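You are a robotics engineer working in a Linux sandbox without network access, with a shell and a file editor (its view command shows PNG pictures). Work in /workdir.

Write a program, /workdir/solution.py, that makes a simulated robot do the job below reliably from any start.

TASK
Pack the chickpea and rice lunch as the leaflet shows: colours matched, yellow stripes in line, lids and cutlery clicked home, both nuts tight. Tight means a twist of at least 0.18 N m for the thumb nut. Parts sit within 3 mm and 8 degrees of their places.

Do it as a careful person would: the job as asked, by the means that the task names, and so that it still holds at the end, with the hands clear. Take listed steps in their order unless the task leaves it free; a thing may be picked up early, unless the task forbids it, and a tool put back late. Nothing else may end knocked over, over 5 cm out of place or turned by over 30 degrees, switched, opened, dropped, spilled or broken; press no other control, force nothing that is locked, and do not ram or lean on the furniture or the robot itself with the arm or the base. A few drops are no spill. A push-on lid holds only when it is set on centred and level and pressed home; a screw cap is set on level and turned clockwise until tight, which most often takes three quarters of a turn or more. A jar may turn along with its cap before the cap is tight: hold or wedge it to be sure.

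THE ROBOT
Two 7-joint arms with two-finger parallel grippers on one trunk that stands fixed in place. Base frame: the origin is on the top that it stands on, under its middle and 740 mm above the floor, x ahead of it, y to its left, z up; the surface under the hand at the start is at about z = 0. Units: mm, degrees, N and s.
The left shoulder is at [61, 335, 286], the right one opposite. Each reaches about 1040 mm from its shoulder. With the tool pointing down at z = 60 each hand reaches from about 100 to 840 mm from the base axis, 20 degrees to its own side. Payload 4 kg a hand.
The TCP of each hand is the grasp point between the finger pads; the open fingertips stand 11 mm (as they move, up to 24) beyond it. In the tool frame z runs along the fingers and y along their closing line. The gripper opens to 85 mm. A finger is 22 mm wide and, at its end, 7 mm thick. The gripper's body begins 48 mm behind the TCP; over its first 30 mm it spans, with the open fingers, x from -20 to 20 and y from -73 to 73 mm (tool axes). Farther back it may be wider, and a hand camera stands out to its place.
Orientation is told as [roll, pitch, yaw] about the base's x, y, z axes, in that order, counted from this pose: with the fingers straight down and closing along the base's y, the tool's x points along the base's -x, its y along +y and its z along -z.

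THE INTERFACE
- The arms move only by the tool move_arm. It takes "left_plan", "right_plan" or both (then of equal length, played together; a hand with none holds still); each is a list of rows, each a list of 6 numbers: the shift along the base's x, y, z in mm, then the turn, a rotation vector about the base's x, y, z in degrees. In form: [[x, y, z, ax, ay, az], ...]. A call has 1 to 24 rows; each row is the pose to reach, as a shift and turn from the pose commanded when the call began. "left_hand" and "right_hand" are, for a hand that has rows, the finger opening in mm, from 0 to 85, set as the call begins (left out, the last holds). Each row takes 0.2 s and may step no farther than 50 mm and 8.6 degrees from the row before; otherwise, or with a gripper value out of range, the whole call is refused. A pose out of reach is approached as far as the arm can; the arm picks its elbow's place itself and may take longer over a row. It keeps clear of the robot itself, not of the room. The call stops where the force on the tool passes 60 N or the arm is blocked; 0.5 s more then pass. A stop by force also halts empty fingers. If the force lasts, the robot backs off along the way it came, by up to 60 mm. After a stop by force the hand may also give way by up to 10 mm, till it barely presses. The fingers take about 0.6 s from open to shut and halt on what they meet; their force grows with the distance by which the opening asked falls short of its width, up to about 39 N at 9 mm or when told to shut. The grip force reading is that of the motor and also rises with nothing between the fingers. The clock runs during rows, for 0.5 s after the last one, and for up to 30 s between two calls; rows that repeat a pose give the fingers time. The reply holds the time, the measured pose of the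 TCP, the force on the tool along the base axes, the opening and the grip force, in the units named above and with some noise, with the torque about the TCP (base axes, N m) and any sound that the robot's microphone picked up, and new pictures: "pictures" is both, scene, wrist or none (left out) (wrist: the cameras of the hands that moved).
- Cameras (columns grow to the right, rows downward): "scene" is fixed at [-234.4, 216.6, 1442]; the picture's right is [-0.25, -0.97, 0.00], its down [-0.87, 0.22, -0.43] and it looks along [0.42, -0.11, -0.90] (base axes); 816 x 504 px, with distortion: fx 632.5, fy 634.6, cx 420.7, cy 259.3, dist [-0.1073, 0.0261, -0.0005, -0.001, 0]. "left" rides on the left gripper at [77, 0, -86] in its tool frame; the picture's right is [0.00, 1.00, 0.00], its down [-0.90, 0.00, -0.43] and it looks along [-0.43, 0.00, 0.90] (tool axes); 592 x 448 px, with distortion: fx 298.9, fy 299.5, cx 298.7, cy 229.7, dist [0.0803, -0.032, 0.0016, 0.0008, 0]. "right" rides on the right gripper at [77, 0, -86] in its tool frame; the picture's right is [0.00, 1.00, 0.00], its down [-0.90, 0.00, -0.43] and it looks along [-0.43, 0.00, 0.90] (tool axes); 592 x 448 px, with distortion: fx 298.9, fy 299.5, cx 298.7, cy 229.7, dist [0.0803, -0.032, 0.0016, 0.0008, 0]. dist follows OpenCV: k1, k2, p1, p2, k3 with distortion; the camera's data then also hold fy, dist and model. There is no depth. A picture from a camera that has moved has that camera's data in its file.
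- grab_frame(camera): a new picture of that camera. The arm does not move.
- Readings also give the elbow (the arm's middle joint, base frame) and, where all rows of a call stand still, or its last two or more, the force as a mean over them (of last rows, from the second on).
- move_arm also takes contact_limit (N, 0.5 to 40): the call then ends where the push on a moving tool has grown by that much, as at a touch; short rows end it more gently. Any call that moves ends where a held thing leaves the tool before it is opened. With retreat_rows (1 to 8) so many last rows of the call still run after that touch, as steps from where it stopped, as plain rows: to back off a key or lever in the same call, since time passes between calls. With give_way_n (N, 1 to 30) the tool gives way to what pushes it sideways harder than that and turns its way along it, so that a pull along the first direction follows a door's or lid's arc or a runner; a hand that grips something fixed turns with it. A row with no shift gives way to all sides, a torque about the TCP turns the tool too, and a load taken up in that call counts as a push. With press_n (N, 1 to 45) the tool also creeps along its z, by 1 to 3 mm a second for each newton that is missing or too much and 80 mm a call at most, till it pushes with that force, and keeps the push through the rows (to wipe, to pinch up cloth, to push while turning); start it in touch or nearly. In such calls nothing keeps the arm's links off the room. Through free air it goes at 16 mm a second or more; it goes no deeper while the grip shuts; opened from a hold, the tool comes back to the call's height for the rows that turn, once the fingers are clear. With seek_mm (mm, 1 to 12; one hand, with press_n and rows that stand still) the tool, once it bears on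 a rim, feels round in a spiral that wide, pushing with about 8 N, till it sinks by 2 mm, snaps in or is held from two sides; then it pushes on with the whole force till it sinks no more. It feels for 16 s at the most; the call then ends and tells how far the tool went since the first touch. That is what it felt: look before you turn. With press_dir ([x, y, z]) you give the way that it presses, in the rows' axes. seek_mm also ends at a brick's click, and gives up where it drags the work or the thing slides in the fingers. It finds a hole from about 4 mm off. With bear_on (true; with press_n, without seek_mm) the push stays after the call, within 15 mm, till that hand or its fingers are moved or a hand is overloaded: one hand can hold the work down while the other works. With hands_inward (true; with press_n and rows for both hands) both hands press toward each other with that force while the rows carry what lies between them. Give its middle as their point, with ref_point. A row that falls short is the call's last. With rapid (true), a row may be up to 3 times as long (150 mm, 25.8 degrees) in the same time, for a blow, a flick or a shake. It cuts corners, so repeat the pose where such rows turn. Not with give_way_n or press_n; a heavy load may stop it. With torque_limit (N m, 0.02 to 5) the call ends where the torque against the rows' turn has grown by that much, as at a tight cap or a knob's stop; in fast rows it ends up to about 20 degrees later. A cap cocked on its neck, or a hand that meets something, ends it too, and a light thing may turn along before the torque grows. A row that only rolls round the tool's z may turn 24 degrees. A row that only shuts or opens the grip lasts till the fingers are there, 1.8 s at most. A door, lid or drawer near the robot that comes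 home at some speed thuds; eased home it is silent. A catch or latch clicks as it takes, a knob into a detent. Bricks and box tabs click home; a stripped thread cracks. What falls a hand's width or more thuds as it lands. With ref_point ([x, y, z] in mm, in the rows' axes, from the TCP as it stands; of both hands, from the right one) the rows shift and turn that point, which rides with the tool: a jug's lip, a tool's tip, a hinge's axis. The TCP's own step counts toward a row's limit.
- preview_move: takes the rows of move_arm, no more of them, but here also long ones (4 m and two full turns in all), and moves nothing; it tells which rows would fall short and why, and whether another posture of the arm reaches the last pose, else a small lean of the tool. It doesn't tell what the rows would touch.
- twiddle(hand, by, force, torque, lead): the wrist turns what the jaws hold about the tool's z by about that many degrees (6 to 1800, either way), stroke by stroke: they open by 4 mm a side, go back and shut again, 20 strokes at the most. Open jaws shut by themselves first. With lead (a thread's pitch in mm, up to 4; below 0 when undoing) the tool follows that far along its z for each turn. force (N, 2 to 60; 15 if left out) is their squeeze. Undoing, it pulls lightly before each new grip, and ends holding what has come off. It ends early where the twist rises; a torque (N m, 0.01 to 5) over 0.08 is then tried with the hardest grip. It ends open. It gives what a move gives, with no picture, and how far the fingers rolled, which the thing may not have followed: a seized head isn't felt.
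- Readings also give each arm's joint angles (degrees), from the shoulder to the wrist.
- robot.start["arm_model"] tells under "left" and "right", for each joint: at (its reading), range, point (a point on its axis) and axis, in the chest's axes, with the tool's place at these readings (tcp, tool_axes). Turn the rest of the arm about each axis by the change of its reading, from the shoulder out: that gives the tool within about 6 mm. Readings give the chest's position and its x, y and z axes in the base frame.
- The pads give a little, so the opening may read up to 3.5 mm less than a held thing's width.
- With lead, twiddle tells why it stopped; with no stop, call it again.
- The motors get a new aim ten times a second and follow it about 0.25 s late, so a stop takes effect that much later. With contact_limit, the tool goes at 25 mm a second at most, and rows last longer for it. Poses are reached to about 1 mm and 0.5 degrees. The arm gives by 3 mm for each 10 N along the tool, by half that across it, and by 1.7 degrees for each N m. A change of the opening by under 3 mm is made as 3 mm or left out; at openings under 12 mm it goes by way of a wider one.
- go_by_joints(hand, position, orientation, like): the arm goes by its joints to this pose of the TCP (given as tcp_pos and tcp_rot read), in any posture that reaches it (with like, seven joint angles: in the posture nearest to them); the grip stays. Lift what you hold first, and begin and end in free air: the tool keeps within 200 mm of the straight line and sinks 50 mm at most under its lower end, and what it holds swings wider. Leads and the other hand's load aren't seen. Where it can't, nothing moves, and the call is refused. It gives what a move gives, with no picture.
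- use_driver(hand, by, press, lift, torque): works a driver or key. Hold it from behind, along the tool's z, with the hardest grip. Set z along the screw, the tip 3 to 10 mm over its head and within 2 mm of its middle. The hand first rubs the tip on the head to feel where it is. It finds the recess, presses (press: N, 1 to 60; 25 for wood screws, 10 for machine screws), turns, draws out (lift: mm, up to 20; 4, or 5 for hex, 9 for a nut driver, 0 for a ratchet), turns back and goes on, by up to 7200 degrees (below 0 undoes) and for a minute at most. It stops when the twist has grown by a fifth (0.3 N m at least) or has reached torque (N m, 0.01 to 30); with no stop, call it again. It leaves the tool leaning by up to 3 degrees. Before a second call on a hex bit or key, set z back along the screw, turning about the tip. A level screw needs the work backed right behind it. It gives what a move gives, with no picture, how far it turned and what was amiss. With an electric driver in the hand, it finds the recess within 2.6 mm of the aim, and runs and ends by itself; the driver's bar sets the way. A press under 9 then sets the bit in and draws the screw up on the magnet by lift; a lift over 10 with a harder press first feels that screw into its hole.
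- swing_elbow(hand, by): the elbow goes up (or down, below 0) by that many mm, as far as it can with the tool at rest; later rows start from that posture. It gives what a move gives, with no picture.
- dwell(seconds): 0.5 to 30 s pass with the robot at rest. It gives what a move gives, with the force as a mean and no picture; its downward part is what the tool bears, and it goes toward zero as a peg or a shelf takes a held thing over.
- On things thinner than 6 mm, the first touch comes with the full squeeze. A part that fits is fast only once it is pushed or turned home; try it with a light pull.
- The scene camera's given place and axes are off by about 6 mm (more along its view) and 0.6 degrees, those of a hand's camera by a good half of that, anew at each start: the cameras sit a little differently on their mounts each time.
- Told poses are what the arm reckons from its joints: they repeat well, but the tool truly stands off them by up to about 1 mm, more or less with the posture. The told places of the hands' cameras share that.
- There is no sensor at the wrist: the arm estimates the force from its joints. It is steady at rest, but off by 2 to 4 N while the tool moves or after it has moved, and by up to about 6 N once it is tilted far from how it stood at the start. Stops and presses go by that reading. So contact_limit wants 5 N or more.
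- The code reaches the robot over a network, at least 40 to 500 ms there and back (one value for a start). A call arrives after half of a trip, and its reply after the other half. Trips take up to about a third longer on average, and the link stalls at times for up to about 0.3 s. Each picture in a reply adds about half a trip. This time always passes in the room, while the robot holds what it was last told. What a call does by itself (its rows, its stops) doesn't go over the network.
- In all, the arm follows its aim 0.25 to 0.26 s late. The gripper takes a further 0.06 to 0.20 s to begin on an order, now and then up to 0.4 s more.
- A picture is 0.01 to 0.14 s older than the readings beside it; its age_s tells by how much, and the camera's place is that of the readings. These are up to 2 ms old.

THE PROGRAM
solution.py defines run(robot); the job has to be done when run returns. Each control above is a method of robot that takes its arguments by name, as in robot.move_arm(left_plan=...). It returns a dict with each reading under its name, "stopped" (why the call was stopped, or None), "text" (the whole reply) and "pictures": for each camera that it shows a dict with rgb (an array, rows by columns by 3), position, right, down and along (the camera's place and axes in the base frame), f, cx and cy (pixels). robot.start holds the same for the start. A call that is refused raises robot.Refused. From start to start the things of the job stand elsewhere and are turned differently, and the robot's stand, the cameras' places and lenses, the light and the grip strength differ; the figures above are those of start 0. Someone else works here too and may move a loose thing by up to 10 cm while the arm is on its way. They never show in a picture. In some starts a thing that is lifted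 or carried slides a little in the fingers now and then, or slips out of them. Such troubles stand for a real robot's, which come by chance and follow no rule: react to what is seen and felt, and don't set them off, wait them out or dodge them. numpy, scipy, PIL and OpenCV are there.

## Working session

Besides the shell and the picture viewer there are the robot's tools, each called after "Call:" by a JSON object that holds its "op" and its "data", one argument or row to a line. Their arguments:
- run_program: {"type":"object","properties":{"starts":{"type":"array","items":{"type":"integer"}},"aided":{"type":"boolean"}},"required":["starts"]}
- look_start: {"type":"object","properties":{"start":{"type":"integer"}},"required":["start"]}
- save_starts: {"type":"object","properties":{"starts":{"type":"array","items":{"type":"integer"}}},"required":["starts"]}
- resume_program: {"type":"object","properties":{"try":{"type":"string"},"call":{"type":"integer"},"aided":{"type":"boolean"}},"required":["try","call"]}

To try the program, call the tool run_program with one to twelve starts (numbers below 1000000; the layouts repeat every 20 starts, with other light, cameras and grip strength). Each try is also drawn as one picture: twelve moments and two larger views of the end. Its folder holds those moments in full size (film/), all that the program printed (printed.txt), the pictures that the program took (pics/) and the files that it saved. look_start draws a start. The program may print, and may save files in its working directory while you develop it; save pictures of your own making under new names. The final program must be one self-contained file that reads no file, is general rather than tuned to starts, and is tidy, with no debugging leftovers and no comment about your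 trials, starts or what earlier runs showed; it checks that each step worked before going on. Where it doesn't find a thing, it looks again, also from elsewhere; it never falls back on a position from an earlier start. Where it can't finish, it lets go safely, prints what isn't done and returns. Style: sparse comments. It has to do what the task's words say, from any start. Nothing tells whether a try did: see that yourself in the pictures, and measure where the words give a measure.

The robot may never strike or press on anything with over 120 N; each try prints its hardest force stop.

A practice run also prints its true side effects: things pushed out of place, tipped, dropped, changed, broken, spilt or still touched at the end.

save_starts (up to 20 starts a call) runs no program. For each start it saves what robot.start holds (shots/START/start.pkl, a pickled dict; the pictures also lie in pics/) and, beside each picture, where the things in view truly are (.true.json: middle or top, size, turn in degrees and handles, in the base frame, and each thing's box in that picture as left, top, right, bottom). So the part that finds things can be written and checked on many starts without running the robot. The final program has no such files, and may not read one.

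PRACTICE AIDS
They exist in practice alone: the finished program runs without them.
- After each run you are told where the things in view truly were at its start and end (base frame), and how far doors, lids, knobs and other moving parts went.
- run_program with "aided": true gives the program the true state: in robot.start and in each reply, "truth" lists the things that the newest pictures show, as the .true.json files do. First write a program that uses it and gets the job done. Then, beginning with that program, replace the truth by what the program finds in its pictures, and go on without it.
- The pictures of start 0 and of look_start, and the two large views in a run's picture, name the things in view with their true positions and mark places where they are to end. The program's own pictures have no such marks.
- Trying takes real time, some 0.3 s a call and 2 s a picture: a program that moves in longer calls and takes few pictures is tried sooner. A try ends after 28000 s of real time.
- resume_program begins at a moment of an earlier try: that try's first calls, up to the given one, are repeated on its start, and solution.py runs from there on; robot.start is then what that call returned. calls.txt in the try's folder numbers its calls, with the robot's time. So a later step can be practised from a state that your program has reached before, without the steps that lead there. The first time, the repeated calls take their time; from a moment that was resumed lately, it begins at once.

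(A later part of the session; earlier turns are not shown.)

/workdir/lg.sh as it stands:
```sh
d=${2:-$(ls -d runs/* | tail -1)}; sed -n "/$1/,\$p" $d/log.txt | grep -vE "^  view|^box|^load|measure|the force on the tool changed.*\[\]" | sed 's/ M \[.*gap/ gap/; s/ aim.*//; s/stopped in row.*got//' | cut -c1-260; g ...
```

Call:
{"op": "run_program", "data": {
  "starts": [4]
}}

```text
start 4: the program ran to its end; ended at 835 s after 443 calls; force stops 0; side effects: lunch cover is still touched; picture: runs/012_start4/film.png
truly, at the start (base frame, mm): deep lunch tier middle [464.0, 151.0, 70.0], turned -89.0 degrees; rice tub middle [300.0, 574.0, 29.0], turned 36.0 degrees; chickpea tub middle [351.0, 459.0, 29.0], turned 86.0 degrees; shallow lunch tier middle [497.0, 420.0, 28.0], turned -101.0 degrees; cilantro pot middle [344.0, -186.0, 21.0], turned 10.0 degrees; lemon pot middle [389.0, -39.0, 21.0], turned -71.0 degrees; yogurt pot middle [335.0, -103.0, 21.0], turned 116.0 degrees; chili pot middle [192.0, -18.0, 21.0], turned -4.0 degrees; lunch box cover middle [466.0, -212.0, 24.0], turned -97.0 degrees; rice tub lid middle [187.0, 306.0, 12.0], turned -35.0 degrees; chickpea tub lid middle [327.0, 327.0, 12.0], turned -129.0 degrees; green pot cap middle [182.0, -171.0, 11.0], turned -45.0 degrees; yellow pot cap middle [276.0, -302.0, 10.0], turned 75.0 degrees; blue pot cap middle [254.0, -86.0, 12.0], turned -89.0 degrees; orange pot cap middle [180.0, 54.0, 11.0], turned 70.0 degrees; lunch spoon middle [213.0, 155.0, 12.0], turned -31.0 degrees
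truly, at the end (base frame, mm): deep lunch tier middle [464.0, 151.0, 70.0], turned -89.0 degrees; shallow lunch tier middle [465.0, 150.0, 90.0], turned -89.0 degrees; cilantro pot middle [439.0, 194.0, 87.0], turned -159.0 degrees; lemon pot middle [440.0, 104.0, 87.0], turned 14.0 degrees; yogurt pot middle [490.0, 196.0, 87.0], turned -59.0 degrees; chili pot middle [492.0, 106.0, 87.0], turned 167.0 degrees; lunch box cover middle [467.0, 151.0, 144.0], turned -91.0 degrees; green pot cap middle [439.0, 194.0, 100.0], turned 142.0 degrees; yellow pot cap middle [440.0, 104.0, 100.0], turned 164.0 degrees; blue pot cap middle [498.0, 196.0, 104.0], turned 81.0 degrees; orange pot cap middle [492.0, 106.0, 100.0], turned -126.0 degrees; lunch spoon middle [213.0, 155.0, 12.0], turned -31.0 degrees; lunch fork middle [306.0, 129.0, 12.0], turned -89.0 degrees; thumb nut middle [292.0, -180.0, 14.0], turned -89.0 degrees; beige work board middle [466.0, 151.0, 3.0], turned -89.0 degrees; leaflet middle [655.0, -61.0, 139.0], turned -89.0 degrees
```

```bash
cd /workdir; bash lg.sh "== white lid" | head -150
```

```text
===== white lid 3.16 right [0.0 -21.0 22.6 y90.0 t0.0]
grip white lid 57.30 44.90 [0.1, 2.2, -2.2]
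    hover [-1.3 -1.5 16.3 y-0.4 t0.2] F [-2.0, 1.0, -0.2] gap 57.30
    hover [-0.2 -0.6 12.0 y0.2 t0.2] F [-1.0, 1.3, -0.6] gap 57.30
    hover [-0.3 -0.6 12.0 y0.2 t0.2] F [-1.2, 1.2, -0.6] gap 57.30
    feel 0 [-1.5 -0.1 1.2 y0.1 t0.1] F [-0.9, 3.1, 1.7] gap 57.30
    feel 1 [-1.5 -0.2 1.2 y0.2 t0.2] F [-0.7, 2.7, 0.9] gap 57.30
    press10 1 [-1.5 -0.0 1.3 y0.2 t0.2] F [-1.8, 2.0, 1.0] gap 57.30
  call 127 move_arm  ['heard: snap']
    press16 1 [-1.5 -0.4 -0.1 y0.3 t0.3] F [-1.1, 2.6, -0.1] gap 57.30
RESULT white lid [-0.2 -0.2 -0.0 y-0.0 t0.6] 0.97
===== red lid 3.39 right [0.0 -24.4 23.7 y-90.0 t10.0]
grip red lid 57.30 44.90 [-0.4, 1.1, -0.6]
    hover [-0.3 0.0 16.2 y0.1 t0.3] F [0.6, 2.7, -0.2] gap 57.30
    hover [-0.5 0.2 12.2 y0.0 t0.4] F [0.0, 2.8, -1.1] gap 57.30
    hover [-0.5 0.2 12.3 y0.0 t0.4] F [0.0, 2.7, -1.1] gap 57.30
    feel 0 [-0.4 -0.0 1.3 y-0.1 t0.4] F [-0.7, 1.0, 2.2] gap 57.30
  call 151 move_arm  ['heard: snap']
    feel 1 [0.1 -0.7 0.1 y-0.0 t0.1] F [-1.7, 0.0, 0.6] gap 57.30
    press10 1 [-0.1 -0.2 0.1 y-0.1 t0.1] F [-0.8, 0.4, 1.0] gap 57.30
    press16 1 [-0.1 -0.5 0.1 y-0.0 t0.1] F [-1.5, 1.0, 1.7] gap 57.30
    press24 1 [0.1 -0.7 0.1 y-0.0 t0.1] F [-1.8, 0.5, 2.3] gap 57.30
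    press32 1 [0.3 -0.4 0.2 y-0.1 t0.2] F [-1.0, -0.5, 2.8] gap 57.30
RESULT red lid [0.1 -0.0 0.0 y-0.0 t0.7] 0.89
===== shallow 0.00 left [0.0 56.8 44.3 y-0.0 t0.0]
grip shallow 2.90 39.90 [0.3, 1.1, -1.8]
    hover [-0.6 -0.1 77.3 y0.2 t0.1] F [-0.8, -0.2, -2.3] gap 2.90
    hover [-0.6 0.2 72.6 y0.2 t0.1] F [-0.5, 1.0, -0.6] gap 2.90
    hover [-0.6 0.2 72.7 y0.1 t0.0] F [-0.6, 1.0, -0.6] gap 2.90
    feel 0 [-0.3 -0.5 60.4 y0.1 t0.0] F [-0.3, 0.5, -1.6] gap 2.90
    feel 1 [0.2 0.6 1.0 y0.1 t0.1] F [-0.3, 0.2, -0.6] gap 2.90
RESULT shallow [-0.1 0.7 0.6 y-0.0 t0.0] 0.84
===== orange pot 0.29 left [0.0 0.0 34.9 y15.0 t0.0]
grip orange pot 37.80 45.10 [0.3, 0.9, 0.6]
    hover [-0.8 -0.2 15.5 y0.1 t0.6] F [-0.6, 1.0, 0.3] gap 37.80
    hover [0.1 -0.4 11.3 y-0.0 t0.6] F [0.2, 0.5, -0.4] gap 37.80
    hover [0.4 -0.4 11.1 y-0.0 t0.1] F [-0.4, 1.3, -0.1] gap 37.80
    feel 0 [0.1 -0.6 -0.2 y-0.0 t0.1] F [-0.1, 0.9, 1.1] gap 37.80
    feel 1 [-0.0 -0.7 -0.5 y-0.0 t0.2] F [0.1, 0.6, 0.9] gap 37.80
RESULT orange pot [-0.7 -1.7 -0.3 y-0.1 t2.9] 0.79
===== blue pot 0.26 left [0.0 0.0 34.9 y15.0 t0.0]
grip blue pot 37.80 44.30 [-0.4, 0.7, 0.4]
    hover [0.1 -1.3 15.3 y-0.1 t0.2] F [0.1, 1.7, 0.1] gap 37.80
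    hover [0.1 0.5 11.6 y-0.1 t0.2] F [-0.6, 2.4, 0.0] gap 37.80
    hover [0.3 0.5 11.5 y-0.2 t0.2] F [-0.8, 2.4, 0.1] gap 37.80
    feel 0 [-0.0 0.5 -0.1 y-0.2 t0.2] F [-1.9, 2.8, 2.5] gap 37.80
    feel 1 [-0.1 0.5 -0.1 y-0.2 t0.2] F [-1.5, 2.4, 1.1] gap 37.80
RESULT blue pot [-4.2 -1.1 4.7 y-0.4 t1.8] 0.59
===== yellow pot 0.26 right [0.0 0.0 34.9 y105.0 t0.0]
grip yellow pot 38.10 44.50 [-0.4, -0.1, -0.3]
    hover [-0.3 0.4 13.8 y-0.4 t0.3] F [-0.7, 4.2, -1.8] gap 38.10
    hover [0.3 0.0 9.7 y0.1 t0.3] F [-1.0, 4.8, -1.3] gap 38.10
    hover [0.3 0.1 9.7 y-0.1 t0.3] F [-1.1, 4.8, -1.1] gap 38.10
    feel 0 [0.9 -0.6 -0.3 y-0.1 t0.3] F [-1.4, 4.3, 0.7] gap 38.10
    feel 1 [0.7 -0.4 -0.3 y-0.1 t0.3] F [-1.0, 4.1, -1.0] gap 38.10
RESULT yellow pot [0.5 -0.8 -0.1 y0.1 t0.4] 0.75
===== green pot 0.26 left [0.0 0.0 34.9 y15.0 t0.0]
grip green pot 38.10 44.50 [-0.6, 1.5, -0.2]
    hover [0.2 -0.7 14.6 y0.3 t0.1] F [-0.7, 2.5, -0.4] gap 38.10
    hover [-0.2 0.3 11.0 y0.3 t0.2] F [-0.8, 1.5, 0.4] gap 38.10
    hover [-0.3 0.3 11.1 y0.2 t0.2] F [-0.9, 1.4, 0.4] gap 38.10
    feel 0 [-0.2 -0.1 -0.3 y0.2 t0.2] F [-0.5, 1.6, -0.2] gap 38.10
    feel 1 [-0.4 0.0 -0.4 y0.2 t0.2] F [-1.5, 2.1, 0.0] gap 38.10
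RESULT green pot [-2.7 -2.1 2.4 y0.3 t2.8] 0.71
===== orange cap 2.13 right [0.0 0.0 29.3 y-135.0 t0.0]
grip orange cap 43.50 44.60 [1.2, 1.8, 2.5]
    hover [-0.7 -0.2 17.1 y0.3 t0.5] F [-0.1, 2.0, -0.3] gap 43.50
    hover [-0.1 -1.0 13.3 y0.3 t0.6] F [0.0, 1.8, -1.0] gap 43.50
    hover [0.3 -1.0 13.2 y0.3 t0.7] F [0.0, 2.0, -1.0] gap 43.50
    feel 0 [-0.8 -0.7 1.9 y0.3 t0.6] F [-1.5, 0.9, 2.2] gap 43.50
  call 327 move_arm  ['heard: snap']
    feel 1 [-0.2 -0.1 0.9 y0.3 t0.6] F [-2.5, 0.5, 1.3] gap 43.50
    press10 1 [-0.5 -0.1 0.6 y0.3 t0.6] F [-1.5, 2.0, 1.5] gap 43.50
    press16 1 [-0.9 -0.2 0.8 y0.3 t0.7] F [-1.3, 0.8, 1.2] gap 43.50
    press24 1 [-0.8 -0.3 0.8 y0.3 t0.6] F [-1.8, -0.6, 1.1] gap 43.50
    press32 1 [-1.2 -0.5 0.7 y0.3 t0.7] F [-2.7, 0.6, 1.8] gap 43.50
RESULT orange cap [0.2 0.8 -1.0 y-0.1 t1.1] 0.72
===== blue cap 0.74 left [0.0 0.0 25.2 y15.0 t0.0]
grip blue cap 43.20 44.60 [-0.5, 0.4, 0.0]
    hover [-0.7 -1.2 17.3 y0.0 t1.5] F [-0.3, 0.9, -0.3] gap 43.20
    hover [-1.1 -0.3 13.9 y0.1 t1.8] F [-0.3, 1.0, 0.3] gap 43.20
    hover [-1.1 -0.3 13.9 y0.0 t2.3] F [-0.4, 1.0, 0.3] gap 43.20
    feel 1 [-1.2 0.3 7.5 y0.0 t2.3] F [-0.6, 1.7, 0.8] gap 43.20
    press10 1 [-1.0 0.9 5.7 y0.1 t2.4] F [-0.1, 1.1, 1.1] gap 43.20
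    press16 1 [-1.7 1.1 2.6 y0.1 t2.3] F [-1.4, 0.9, 2.0] gap 43.20
    press24 1 [-2.5 0.8 1.8 y0.1 t2.5] F [-0.8, 0.5, 2.4] gap 43.20
    press32 1 [-2.8 0.5 -1.4 y0.1 t2.4] F [-0.5, 0.5, 3.7] gap 42.90
RESULT blue cap [-3.2 0.8 5.7 y0.1 t4.6] 0.81
===== yellow cap 1.92 left [1.0 3.7 25.9 y75.0 t10.0]
grip yellow cap 43.20 44.70 [-1.0, -0.5, 1.3]
    hover [0.9 -0.1 15.3 y-0.8 t5.8] F [-0.9, 0.0, 2.5] gap 43.20
    hover [0.5 -0.8 10.9 y-0.4 t7.1] F [-0.2, 1.2, 0.5] gap 43.20
    hover [-0.3 -1.0 10.9 y-0.2 t9.1] F [0.0, 1.2, 0.3] gap 43.20
    feel 1 [-0.5 -1.6 8.4 y-0.2 t9.1] F [-0.6, 1.8, 1.7] gap 43.20
    press10 1 [-0.3 -1.7 8.1 y-0.2 t9.1] F [-1.4, 1.3, 4.4] gap 43.20
    press16 1 [-0.1 -1.6 6.8 y-0.1 t9.1] F [0.5, 1.0, 1.2] gap 42.90
  call 392 move_arm  ['heard: snap']
    press24 1 [-1.2 -1.6 0.4 y0.0 t9.1] F [-1.5, 2.2, 4.2] gap 42.90
RESULT yellow cap [-0.8 0.5 2.9 y-0.1 t17.2] 0.79
===== green cap 1.38 left [3.9 -0.0 26.1 y180.0 t10.0]
grip green cap 43.50 44.80 [-3.3, 2.1, 3.3]
    hover [2.6 -1.5 15.2 y1.2 t22.8] F [-0.8, 1.0, -1.6] gap 43.50
    hover [2.0 -0.9 11.9 y1.3 t27.7] F [-3.7, 2.4, 4.4] gap 43.50
    hover [-1.0 -0.6 8.8 y0.5 t27.7] F [-1.9, 2.8, 6.4] gap 43.50
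  call 417 move_arm  ['heard: snap']
    feel 1 [-0.3 -1.2 7.9 y0.5 t27.7] F [-0.7, 1.6, 2.9] gap 43.50
    press10 1 [-0.2 -1.1 8.0 y0.5 t27.8] F [-1.8, 2.4, 1.8] gap 43.50
    press16 1 [0.2 -0.8 7.6 y0.2 t27.7] F [-2.1, 3.0, 0.7] gap 43.50
    press24 1 [1.3 -0.7 6.8 y0.1 t27.7] F [-3.9, 4.2, 2.6] gap 43.50
    press32 1 [-0.4 -0.6 -2.1 y0.1 t27.7] F [-3.1, 1.6, 4.3] gap 42.90
RESULT green cap [2.6 -0.7 -0.1 y-0.3 t48.3] 0.65
===== cover 0.15 right [0.0 0.0 44.5 y-0.0 t0.0]
grip cover 12.20 44.20 [-0.8, 2.3, -0.1]
Traceback (most recent call last):
  File "solution.py", line 1249, in run
    do(J, name)
    ~~^^^^^^^^^
  File "solution.py", line 1214, in do
    v = J.travel(hand, raised(place, over) @ inv(hand.hold), look=True)
  File "solution.py", line 994, in travel
    return hand.follow(path, opening, look)
           ~~~~~~~~~~~^^^^^^^^^^^^^^^^^^^^^
  File "solution.py", line 843, in follow
    raise Trouble(f'the {self.side} arm did not get through ({stopped or "it fell short"})')
<run_path>.Trouble: the right arm did not get through (it fell short)
```

```bash
cd /workdir; ls; ls src runs; wc -l src/*.py; cat build.py
```

```text
base.py
build.py
cs.py
ex1.py
lg.sh
lib.py
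mont.py
mount0.pkl
mount0b.pkl
pics
runs
sfm.py
shape.py
shots
solution.py
src
start0
sv.py
t1.py
t2.py
t3.py
t4.py
t5.py
t6.py
t7.py
tl.py
v
runs:
002_start0
003_start0
004_start10
004_start11
004_start13
004_start15
004_start16
004_start3
004_start4
004_start6
005_start8
006_start0
006_start1
006_start12
006_start14
006_start17
006_start18
006_start19
006_start2
006_start5
006_start7
006_start8
006_start9
007_start4
008_start4
009_start4
010_start4
011_start4
012_start4

src:
arm.py
find.py
geo.py
head.py
job.py
parts.py
plan.py
vis.py
x_log.py
x_mech.py
x_survey.py
  168 src/arm.py
  160 src/find.py
  205 src/geo.py
    7 src/head.py
  197 src/job.py
   83 src/parts.py
   82 src/plan.py
  236 src/vis.py
   37 src/x_log.py
   59 src/x_mech.py
   13 src/x_survey.py
 1247 total
import sys,os
ORDER=['head','geo','parts','vis','find','arm','plan','job']
def source(extra=()):
    return '\n\n'.join(open(f'/workdir/src/{n}.py').read() for n in list(ORDER)+list(extra) if os.path.exists(f'/workdir/src/{n}.py'))
if __name__=='__main__':
    open('/workdir/solution.py','w').write(source(sys.argv[1:]))
```

```bash
cd /workdir; cat src/head.py src/geo.py src/parts.py
```

```text
"""Packs the chickpea and rice lunch box in the order of its leaflet."""
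import copy
from functools import lru_cache

import cv2
import numpy as np
from scipy.spatial.transform import Rotation
# ---------------------------------------------------------------- geometry

def shift(x=0.0, y=0.0, z=0.0):
    T = np.eye(4)
    T[:3, 3] = x, y, z
    return T


def twist(move=(0, 0, 0), degrees=(0, 0, 0)):
    T = shift(*move)
    T[:3, :3] = cv2.Rodrigues(np.radians(np.asarray(degrees, float)))[0]
    return T


def turn(x=0.0, y=0.0, z=0.0):
    return twist(degrees=(x, y, z))


def inv(T):
    out = np.eye(4)
    out[:3, :3] = T[:3, :3].T
    out[:3, 3] = -T[:3, :3].T @ T[:3, 3]
    return out


def apply(T, points):
    return np.asarray(points, float) @ T[:3, :3].T + T[:3, 3]


def rotvec(T):
    return Rotation.from_matrix(T[:3, :3]).as_rotvec(degrees=True)


def wrap(degrees, period=360.0):
    return (degrees + period / 2) % period - period / 2


def yaw_of(T):
    """Heading of a frame, read from its y axis."""
    return np.degrees(np.arctan2(-T[0, 1], T[1, 1]))


def tilt_of(T):
    return np.degrees(np.arccos(np.clip(T[2, 2], -1, 1)))


def distance(A, B):
    return np.linalg.norm(A[:3, 3] - B[:3, 3])


def angle(A, B):
    return np.linalg.norm(rotvec(A @ inv(B)))


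def levelled(T, z=None):
    return shift(T[0, 3], T[1, 3], T[2, 3] if z is None else z) @ turn(z=yaw_of(T))


def rounded(length, width, radius):
    corners = []
    for k, (sx, sy) in enumerate(((1, 1), (-1, 1), (-1, -1), (1, -1))):
        a = np.radians(np.linspace(90 * k, 90 * k + 90, 13))
        corners.append(np.c_[sx * (length / 2 - radius) + radius * np.cos(a),
                             sy * (width / 2 - radius) + radius * np.sin(a)])
    return np.vstack(corners)


def oval(length, width=None):
    a = np.radians(np.arange(0, 360, 6))
    return np.c_[length / 2 * np.cos(a), (width or length) / 2 * np.sin(a)]


FACETS = np.c_[np.cos(np.radians(np.arange(0, 360, 15))), np.sin(np.radians(np.arange(0, 360, 15)))]


class Solid:
    """A convex outline drawn out along z; with a wall it is an open cup. Without a colour it shows no edges."""

    def __init__(self, outline, low, high, colour=None, at=None, wall=0.0, floor=0.0, hole=False):
        self.outline = np.asarray(outline, float)
        self.low, self.high, self.colour = low, high, colour
        self.wall, self.floor, self.hole = wall, floor, hole
        self.at = np.eye(4) if at is None else at
        self.reach = (self.outline @ FACETS.T).max(0)
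        self.middle = apply(self.at, np.r_[self.outline.mean(0), (low + high) / 2])
        self.radius = np.hypot(np.linalg.norm(self.outline - self.outline.mean(0), axis=1).max(), (high - low) / 2)
        sides = np.roll(self.outline, -1, 0) - self.outline
        length = np.linalg.norm(sides, axis=1)
        ends = np.cumsum(length)
        count = int(np.clip(ends[-1] / 3, 12, 120))
        along = (np.arange(count) + 0.5) * ends[-1] / count
        k = np.searchsorted(ends, along)
        self.tangents = sides[k] / length[k, None]
        self.points = self.outline[k] + self.tangents * (along - ends[k] + length[k])[:, None]
        self.normals = np.c_[self.tangents[:, 1], -self.tangents[:, 0]]

    def clearance(self, pose, points):
        """Distance of the points from the solid, negative inside."""
        p = apply(inv(pose @ self.at), points)
        side = (p[:, :2] @ FACETS.T - self.reach).max(1)
        rise = np.maximum(p[:, 2] - self.high, self.low - p[:, 2])
        outer = np.hypot(np.maximum(side, 0), np.maximum(rise, 0)) + np.minimum(np.maximum(side, rise), 0)
        if self.wall:
            outer = np.maximum(outer, np.minimum(-side - self.wall, p[:, 2] - self.low - self.floor))
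        return outer

    def hides(self, pose, points, eye, grow=0.0):
        """Which of the points the solid hides from the eye."""
        back = inv(pose @ self.at)
        p = apply(back, points)
        d = apply(back, eye) - p
        rate = d[:, :2] @ FACETS.T
        rate[np.abs(rate) < 1e-9] = 1e-9
        room = self.reach - p[:, :2] @ FACETS.T
        dz = np.where(np.abs(d[:, 2]) < 1e-9, 1e-9, d[:, 2])
        t0, t1 = (self.low - grow - p[:, 2]) / dz, (self.high + grow - p[:, 2]) / dz
        first = np.maximum(np.minimum(t0, t1), 0.6 / np.linalg.norm(d, axis=1))
        last = np.minimum(np.maximum(t0, t1), 1)

        def span(offset):
            t = (room + offset) / rate
            return (np.maximum(first, np.where(rate < 0, t, -1).max(1)),
                    np.minimum(last, np.where(rate > 0, t, 2).min(1)))

        a, b = span(grow)
        if not self.wall:
            return b > a
        c, e = span(-self.wall - grow)
        sunk = np.minimum(p[:, 2] + a * dz, p[:, 2] + b * dz) < self.low + self.floor - 0.5
        return (b > a) & ((c > a + 1e-6) | (e < b - 1e-6) | sunk)

    def skin(self, step=8.0):
        rim = self.points[::max(1, int(step / 3))]
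        levels = np.linspace(self.low, self.high, int(np.ceil((self.high - self.low) / step)) + 1)
        return apply(self.at, np.vstack([np.c_[rim, np.full(len(rim), z)] for z in levels]))

    def edges(self, eye):
        """Edge points that face the eye, with their tangents, outward directions and kinds."""
        eye = apply(inv(self.at), eye)
        sight = eye[:2] - self.points
        lean = (sight * self.normals).sum(1) / np.hypot(np.linalg.norm(sight, axis=1), eye[2] - self.high)
        pixel = np.linalg.norm(eye) / 300
        depth = lean * (self.high - self.low) / pixel
        found = []

        def add(keep, z, kind, inset=0.0, sign=1):
            zero = np.zeros(keep.sum())
            found.append((np.c_[(self.points - inset * self.normals)[keep], zero + z],
                          np.c_[self.tangents[keep], zero], sign * np.c_[self.normals[keep], zero], zero + kind))

        if self.hole:
            add(np.ones(len(lean), bool), self.high, CREASE, sign=-1)
        else:
            add(lean <= 0, self.high, OUTLINE)
            add(lean > 0, self.low, FOOT)
            if not self.wall or self.wall > 2 * pixel:
                add(depth > 3, self.high, CREASE)
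            if self.wall > 2 * pixel:
                add(lean < -0.05, self.high, CREASE, self.wall, -1)
            if self.wall:
                add((lean > 0) & (depth + self.wall / pixel > 1.5), self.high, LIP, self.wall, -1)
            ray = self.outline - eye[:2]
            aim = ray.mean(0)
            if self.high - self.low > 8 and np.linalg.norm(aim) > 1 and (eye[:2] @ FACETS.T > self.reach + 2).any():
                bearing = np.arctan2(aim[0] * ray[:, 1] - aim[1] * ray[:, 0], ray @ aim)
                z = np.arange(self.low + 2.5, self.high - 2, 3.0)
                for k, sign in ((bearing.argmax(), 1), (bearing.argmin(), -1)):
                    out = sign * np.array([-ray[k, 1], ray[k, 0], 0]) / np.linalg.norm(ray[k])
                    found.append((np.c_[np.tile(self.outline[k], (len(z), 1)), z], np.tile([0, 0, 1.0], (len(z), 1)),
                                  np.tile(out, (len(z), 1)), np.full(len(z), OUTLINE)))
        points, tangents, outward, kinds = (np.concatenate(f) for f in zip(*found))
        R = self.at[:3, :3]
        return apply(self.at, points), tangents @ R.T, outward @ R.T, kinds.astype(int)


OUTLINE, FOOT, CREASE, LIP = range(4)


def block(x0, x1, y0, y1, z0, z1, colour=None, radius=0.3):
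    return Solid(rounded(x1 - x0, y1 - y0, radius), z0, z1, colour, shift((x0 + x1) / 2, (y0 + y1) / 2))


def fingertip(gap):
    """How far the fingertips stand beyond the TCP."""
    return np.sqrt(57.5 ** 2 - (gap / 2 - 5.7) ** 2) - 33


@lru_cache(None)
def gripper(gap):
    """The hand's solids in the tool frame; the pads come first."""
    tip, half = fingertip(gap), gap / 2

    def side(profile, width):
        upright = np.array([[0, 0, 1, 0], [1, 0, 0, 0], [0, 1, 0, 0], [0, 0, 0, 1.0]])
        return [Solid(profile, -width / 2, width / 2, at=flip @ upright) for flip in (np.eye(4), turn(z=180))]

    return (side([(half, tip - 38), (half + 8, tip - 38), (half + 7, tip), (half, tip)], 22)
            + side([(half + 5, tip - 50), (half + 14, tip - 50), (half + 12, tip - 22), (half + 7, tip - 10),
                    (half + 5, tip - 10)], 16)
            + side([(half + 2, tip - 52), (half + 28, tip - 58), (half + 31, tip - 50), (half + 13, tip - 32),
                    (half + 2, tip - 38)], 28)
            + side([(8, -84), (68, -92), (half + 31, tip - 52), (half + 2, tip - 42)], 28)
            + side([(7, -84), (20, -90), (half + 14, tip - 47), (half + 2, tip - 40)], 40)
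            + [block(-22, 22, -40, 40, -90, -62), Solid(oval(78), -150, -76), Solid(oval(94), -330, -145),
               block(35, 106, -26, 26, -128, -66)])
# ---------------------------------------------------------------- the parts (origin: middle of the underside)

MAT = 6.0
ROD, ROD_TOP = 106.5, 128.0
DEEP, SHALLOW, FLOOR, PLATE, EAR = 62.0, 44.0, 4.0, 4.0, 7.0
FRAMES = {'white': -42.0, 'red': 42.0}
RINGS = {'orange': (45.0, 26.0), 'blue': (-45.0, 26.0), 'yellow': (45.0, -26.0), 'green': (-45.0, -26.0)}
CLIPS = {'black': 36.0, 'white': -36.0}
CONTENTS = {'red tub': ('red', 'orange'), 'white tub': ('grain',), 'orange pot': ('orange', 'red'),
            'blue pot': ('blue', 'cream'), 'yellow pot': ('yellow', 'cream')}


def shapes(kind, colour):
    body = rounded(186, 116, 7)
    ends = [shift(-ROD), shift(ROD)]

    def ears(height):
        return [Solid(oval(size), 0, height, 'teal', at, hole=size < 10) for size in (21.4, 7.5) for at in ends]

    if kind == 'deep':
        return ([Solid(body, 0, DEEP, 'teal', wall=2.4, floor=FLOOR)]
                + [Solid(rounded(61, 106, 1), FLOOR, 10, c, shift(x), wall=3.4) for c, x in FRAMES.items()]
                + [Solid(rounded(25, 24.5, 6), 0, 10, 'teal', at) for at in ends]
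                + [Solid(oval(5.5), 10, 113.5, None, at) for at in ends]
                + [Solid(oval(5.5), 113.5, ROD_TOP, 'white', at) for at in ends])
    if kind == 'shallow':
        return ([Solid(body, 0, SHALLOW, 'teal', wall=2.4, floor=FLOOR)] + ears(9)
                + [Solid(oval(46), FLOOR, 9, c, shift(*at), wall=3) for c, at in RINGS.items()])
    if kind == 'cover':
        return ([Solid(body, 0, PLATE, 'teal')] + ears(EAR)
                + [block(-45, 45, -6.5, 6.5, 28, 36, 'teal', 2), block(-43, -33, -6, 6, 4, 28), block(33, 43, -6, 6, 4, 28)]
                + [block(-12, 12, -58, -49, 4, 4.3, 'yellow')]
                + [block(x - 5, x + 5, y + dy - 1.3, y + dy + 1.3, 4, 12, c)
                   for c, y in CLIPS.items() for x in (-55, 8) for dy in (-9, 9)])
    if kind == 'tub':
        return [Solid(rounded(52, 98, 4), 0, 46, colour, wall=1.4, floor=38)]
    if kind == 'lid':
        return [Solid(rounded(57.3, 103.3, 1), 0, 12, colour)]
    if kind == 'pot':
        return [Solid(oval(38), 0, 30, colour, wall=1.2, floor=25)]
    if kind == 'cap':
        return [Solid(oval(42.6), 0, 12, colour)]
    if kind == 'nut':
        at = np.eye(4)
        return [Solid(oval(size), 0, 15, colour, at, hole=size < 10) for size in (26.5, 6.3)]
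    if kind == 'spoon':
        return [block(-65, 24, -7, 7, 0, 10, colour, 2), Solid(oval(43, 29), 5, 9, colour, shift(43.5))]
    return [block(-65, 22, -6.7, 6.7, 0, 10, colour, 2),
            Solid([(20, -6), (34, -11.5), (65, -11.5), (65, 11.5), (34, 11.5), (20, 6)], 2, 5, colour)]


class Part:
    def __init__(self, kind, colour):
        self.kind, self.colour = kind, colour
        self.name = kind if colour == 'teal' or kind in ('nut', 'fork', 'spoon') else f'{colour} {kind}'
        self.solids = shapes(kind, colour)
        self.height = self.solids[0].high
        self.period = {'tub': 180, 'lid': 180, 'pot': 0, 'cap': 0, 'nut': 0}.get(kind, 360)
        self.looks = CONTENTS.get(self.name, (colour,))
        self.skin = np.vstack([s.skin() for s in self.solids if not s.hole])
        self.radius = np.linalg.norm(self.skin[:, :2], axis=1).max()
        self.pose = None


class Assembly:
    """Parts that stand together, in the frame of the first."""

    def __init__(self, parts):
        self.colour, self.looks, self.height = parts[0].colour, parts[0].looks, parts[0].height
        self.solids = []
        for part in parts:
            frames = {id(s.at): inv(parts[0].pose) @ part.pose @ s.at for s in part.solids}
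            for solid in part.solids:
                self.solids.append(copy.copy(solid))
                self.solids[-1].at = frames[id(solid.at)]
                self.solids[-1].middle = apply(inv(parts[0].pose) @ part.pose, solid.middle)


def kit():
    return ([Part(kind, 'teal') for kind in ('deep', 'shallow', 'cover')]
            + [Part(kind, colour) for kind in ('lid', 'tub') for colour in FRAMES]
            + [Part(kind, colour) for kind in ('cap', 'pot') for colour in RINGS]
            + [Part('spoon', 'white'), Part('fork', 'black'), Part('nut', 'black'), Part('nut', 'black')])
```

```bash
cd /workdir; cat src/vis.py
```

```text
# ---------------------------------------------------------------- pictures

CAMERA = shift(76.8, 0, -86.3) @ np.array([[0, -0.9026, -0.4305, 0], [1, 0, 0, 0], [0, -0.4305, 0.9026, 0], [0, 0, 0, 1]])
HUES = {'red': (-38, 22, 0.30), 'orange': (28, 69, 0.33), 'yellow': (71, 112, 0.36), 'green': (122, 172, 0.33),
        'teal': (176, 218, 0.30), 'blue': (222, 268, 0.40)}


def ramp(value, start, end):
    return np.clip((value - start) / (end - start), 0, 1)


def tones(rgb):
    """Red over green, green over blue and brightness, as logarithms."""
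    log = np.log(np.asarray(rgb, np.float32) + 6)
    return np.stack([log[..., 0] - log[..., 1], log[..., 1] - log[..., 2], log.mean(-1)], -1)


def likeness(tone, colour):
    """How much tones, taken relative to the mat's, look like the colour."""
    a, b, light = tone[..., 0], tone[..., 1], tone[..., 2]
    if colour in HUES:
        start, end, strength = HUES[colour]
        off = np.abs(wrap(np.degrees(np.arctan2(b, a)) - (start + end) / 2))
        return ramp(off - (end - start) / 2, 5, -5) * ramp(np.hypot(a, b), strength - 0.1, strength + 0.1)
    if colour == 'cream':
        return ramp(light, 0.25, 0.45) * ramp(a, 0.15, 0.05)
    if colour == 'mat':
        return ramp(np.hypot(a, b), 0.11, 0.06) * ramp(np.abs(light + 0.2), 0.6, 0.45)
    if colour == 'wood':
        return ramp(a, 0.06, 0.12) * ramp(np.hypot(a - 0.15, b - 0.05), 0.25, 0.18)
    if colour == 'paper':
        return ramp(np.hypot(a + 0.05, b + 0.1), 0.25, 0.18) * ramp(light, 0.15, 0.3)
    grey = ramp(np.hypot(a + 0.1, b + 0.16), 0.34, 0.2)
    if colour == 'white':
        return grey * ramp(light - 2.5 * np.clip(b, -0.15, 0.1), 0.15, 0.55)
    return grey * ramp(light + 1.5 * np.clip(b, -0.2, 0), -0.4, -0.7)


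class View:
    """A picture of a hand's camera. The mount is the hand's own array, so calibration reaches earlier views."""

    def __init__(self, picture, tcp, gap, mount, mat):
        self.rgb = np.asarray(picture['rgb'], np.float32)
        self.focal = np.array([picture['f'], picture.get('fy', picture['f'])])
        self.centre = np.array([picture['cx'], picture['cy']])
        self.dist = np.asarray(picture.get('dist', np.zeros(5)), float)
        axes = np.stack([picture['right'], picture['down'], picture['along']], 1)
        self.tool = shift(*tcp)
        self.tool[:3, :3] = Rotation.from_matrix(axes @ CAMERA[:3, :3].T).as_matrix()
        self.gap, self.mount = int(round(gap)), mount
        self.mat = self.mat_tone(mat)
        self.masks = {}

    def mat_tone(self, usual):
        tone = tones(cv2.resize(self.rgb[:int(0.58 * len(self.rgb))], None, fx=0.2, fy=0.2,
                                interpolation=cv2.INTER_AREA)).reshape(-1, 3)
        found = np.array(usual, float)
        for width in (0.07, 0.05, 0.04):
            near = np.hypot(*(tone[:, :2] - found[:2]).T) < width
            if near.mean() < 0.08:
                return np.array(usual, float)
            found = np.r_[np.median(tone[near, :2], 0), np.percentile(tone[near, 2], 60)]
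        return found

    @property
    def pose(self):
        return self.tool @ CAMERA @ twist(self.mount[:3], self.mount[3:])

    def pixels(self, q):
        """Pixels of points given in the camera's frame."""
        depth = np.maximum(q[..., 2], 1.0)
        x, y = np.clip(q[..., 0] / depth, -1.5, 1.5), np.clip(q[..., 1] / depth, -1.5, 1.5)
        k1, k2, p1, p2, k3 = self.dist
        r = x * x + y * y
        gain = 1 + r * (k1 + r * (k2 + r * k3))
        return np.stack([x * gain + 2 * p1 * x * y + p2 * (r + 2 * x * x),
                         y * gain + 2 * p2 * x * y + p1 * (r + 2 * y * y)], -1) * self.focal + self.centre

    def project(self, points):
        return self.pixels(apply(inv(self.pose), points))

    def within(self, uv, border=3):
        size = np.array(self.rgb.shape[1::-1])
        return ((uv > border) & (uv < size - 1 - border)).all(-1)

    def sample(self, uv, image=None):
        uv = np.asarray(uv, np.float32)
        flat = uv.reshape(-1, uv.shape[-2], 2)
        image = self.rgb if image is None else image
        out = cv2.remap(image, flat[..., 0], flat[..., 1], cv2.INTER_LINEAR, borderMode=cv2.BORDER_REPLICATE)
        return out.reshape(uv.shape[:-1] + image.shape[2:])

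    def mask(self, colour):
        """An image of how much each pixel looks like the colour, or is clear of the hand."""
        if colour not in self.masks:
            if colour == 'clear':
                image = np.ones(self.rgb.shape[:2], np.float32)
                for solid in gripper(self.gap)[:-3]:
                    hull = cv2.convexHull(np.round(self.project(apply(self.tool, solid.skin()))).astype(np.int32))
                    cv2.fillConvexPoly(image, hull, 0)
                image = cv2.erode(image, np.ones((17, 17)))
            elif colour == 'grain':
                tone = tones(self.rgb) - self.mat
                down, across = np.gradient(cv2.GaussianBlur(tone[..., 2], (0, 0), 1))
                a, b, c = (cv2.GaussianBlur(k, (0, 0), 2.5) for k in (down * down, down * across, across * across))
                speckle = np.sqrt(np.maximum((a + c) / 2 - np.hypot((a - c) / 2, b), 0))
                off = np.linalg.norm((cv2.blur(tone, (5, 5)) - (0.04, 0.07, -0.05)) * (1, 1, 0.4), axis=-1)
                image = ramp(speckle - np.median(speckle), 0.006, 0.016) * ramp(off, 0.2, 0.12)
            else:
                image = likeness(tones(cv2.GaussianBlur(self.rgb, (0, 0), 0.7)) - self.mat, colour)
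            self.masks[colour] = image.astype(np.float32)
        return self.masks[colour]

    def clear(self, uv):
        return self.within(uv) * self.sample(uv, self.mask('clear'))

    def hidden(self, points, obstacles, grow=1.0):
        """Which points the hand or the obstacles, pairs of a solid and its pose, hide."""
        eye = self.pose[:3, 3]
        rays = points - eye
        length = np.linalg.norm(rays, axis=1)
        out = np.zeros(len(points), bool)
        for solid, pose, margin in ([(s, self.tool, grow) for s in gripper(self.gap)[:-3]]
                                    + [(s, p, 0.3) for s, p in obstacles if not s.hole]):
            to = apply(pose, solid.middle) - eye
            along = np.clip(rays @ to / length, 0, length)
            near = ~out & (to @ to - 2 * along * (rays @ to) / length + along ** 2 < (solid.radius + margin + 1) ** 2)
            if near.any():
                out[near] = solid.hides(pose, points[near], eye, margin)
        return out


class Sighting:
    """The edges of a part that one view should show, and the edges that its picture does show near them."""

    def __init__(self, view, part, pose, obstacles=(), grow=1.0):
        self.view = view
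        eye = apply(inv(pose), view.pose[:3, 3])
        found = []
        for solid in part.solids:
            if solid.colour:
                points, tangents, outward, kinds = solid.edges(eye)
                world = apply(pose, points)
                keep = view.within(view.project(world))
                if keep.any():
                    others = [(s, pose) for s in part.solids if s is not solid and not (solid.hole and s.at is solid.at)]
                    keep[keep] = ~view.hidden(world[keep], others + list(obstacles), grow)
                found.append([f[keep] for f in (points, tangents, outward, kinds, np.full(len(keep), solid.colour, 'U6'))])
        self.points, self.tangents, self.outward, self.kinds, self.colours = (np.concatenate(f) for f in zip(*found))
        self.expected = len(self.points)
        self.also = {part.colour: [c for c in part.looks if c != 'grain']}

    def search(self, placed, reach):
        """Lists the likely edges across each model edge; placed takes the part into the camera's frame."""
        view = self.view
        self.start = view.pixels(apply(placed, self.points))
        along = view.pixels(apply(placed, self.points + 0.1 * self.tangents)) - self.start
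        along /= np.linalg.norm(along, axis=1, keepdims=True) + 1e-12
        out = view.pixels(apply(placed, self.points + 0.1 * self.outward)) - self.start
        self.normals = np.c_[along[:, 1], -along[:, 0]]
        self.normals *= np.where((self.normals * out).sum(1) < 0, -1, 1)[:, None]
        steps = np.arange(-reach - 2, reach + 2.1, 0.5)
        line = self.start[:, None] + steps[None, :, None] * self.normals[:, None]
        colour = sum(view.sample(line + k * along[:, None]) for k in (-1.2, 0, 1.2)) / 3
        tone = tones(colour) - view.mat
        like = np.zeros(tone.shape[:2])
        for name in set(self.colours):
            rows = self.colours == name
            like[rows] = np.max([likeness(tone[rows], c) for c in {name, *self.also.get(name, ())}], 0)
        linear = (colour / 255) ** GAMMA
        slope = (linear[:, 5:-3] - linear[:, 3:-5]) + 0.5 * (linear[:, 6:-2] - linear[:, 2:-6])
        scale = np.maximum(linear[:, 6:-2], linear[:, 2:-6]).mean(-1) + 0.02
        rate = np.linalg.norm(slope, axis=-1)
        inside = np.maximum(like[:, :-8], like[:, 2:-6])
        outside = like[:, 8:]
        darker = ramp(-slope.sum(-1) / (rate + 1e-9), 0, 1)
        kinds = self.kinds[:, None]
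        match = np.where(kinds == CREASE, inside * darker,
                         inside * np.where(kinds == LIP, np.maximum(darker, 1 - outside), 1 - 0.6 * outside))
        contrast = rate / scale
        merit = contrast ** 2 / (contrast ** 2 + 0.2 ** 2) * (0.08 + 0.92 * match)
        peak = (rate[:, 1:-1] >= rate[:, :-2]) & (rate[:, 1:-1] > rate[:, 2:])
        merit = merit[:, 1:-1] * peak * (0.4 + 0.6 * rate[:, 1:-1] / (rate.max(1, keepdims=True) + 1e-9))
        best = np.argsort(-merit, 1)[:, :4]
        a, b, c = (np.take_along_axis(rate, best + k, 1) for k in range(3))
        self.offsets = steps[5:-5][best] + 0.5 * np.clip(0.5 * (a - c) / np.minimum(a - 2 * b + c, -1e-9), -0.5, 0.5)
        self.merits = np.take_along_axis(merit, best, 1)

    def travel(self, placed):
        return ((self.view.pixels(apply(placed, self.points)) - self.start) * self.normals).sum(1)

    def pull(self, travel, blur):
        """For each edge point, how far the picture's edge lies from it and how much that counts."""
        miss = self.offsets - travel[:, None]
        weight = self.merits * np.exp(-0.5 * (miss / blur) ** 2)
        total = weight.sum(1)
        return (weight * miss).sum(1) / (total + 1e-9), total / (total + 0.25) * np.where(self.kinds == FOOT, 0.5, 1)

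    def support(self, placed):
        miss = self.offsets - self.travel(placed)[:, None]
        return (np.minimum(self.merits / 0.5, 1) * np.exp(-0.5 * miss ** 2)).max(1)


GAMMA = 1.5


def align(look, place, spread, stages):
    """Fits parameters, whose prior is 0 +- spread, so that model edges meet the pictures' edges.

    look(x) gives the sightings, place(x) for each of them the part's pose in the camera's frame.
    Returns the parameters, the mean support of the edge points and their number."""
    x, spread = np.zeros(len(spread)), np.asarray(spread, float)
    for blur in stages:
        sightings = look(x)
        used = [k for k, s in enumerate(sightings) if s.expected]
        if not used:
            return x, 0.0, 0
        placed = place(x)
        for k in used:
            sightings[k].search(placed[k], np.ceil(2.2 * blur + 1))

        def travels(at):
            poses = place(at)
            return [sightings[k].travel(poses[k]) for k in used]

        origin, base = x.copy(), travels(x)
        slopes = np.stack([np.concatenate(travels(x + 0.01 * e)) - np.concatenate(base) for e in np.eye(len(x))], 1) / 0.01
        cuts = np.cumsum([len(b) for b in base])[:-1]
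        for _ in range(8):
            now = np.split(np.concatenate(base) + slopes @ (x - origin), cuts)
            miss, weight = (np.concatenate(v) for v in zip(*(sightings[k].pull(t, blur) for k, t in zip(used, now))))
            weight = weight / max(blur, 1.2) ** 2
            x = x + np.linalg.solve(slopes.T * weight @ slopes + np.diag(spread ** -2), slopes.T @ (weight * miss) - x / spread ** 2)
    placed = place(x)
    support = np.concatenate([sightings[k].support(placed[k]) for k in used])
    return x, support.mean(), len(support)
```

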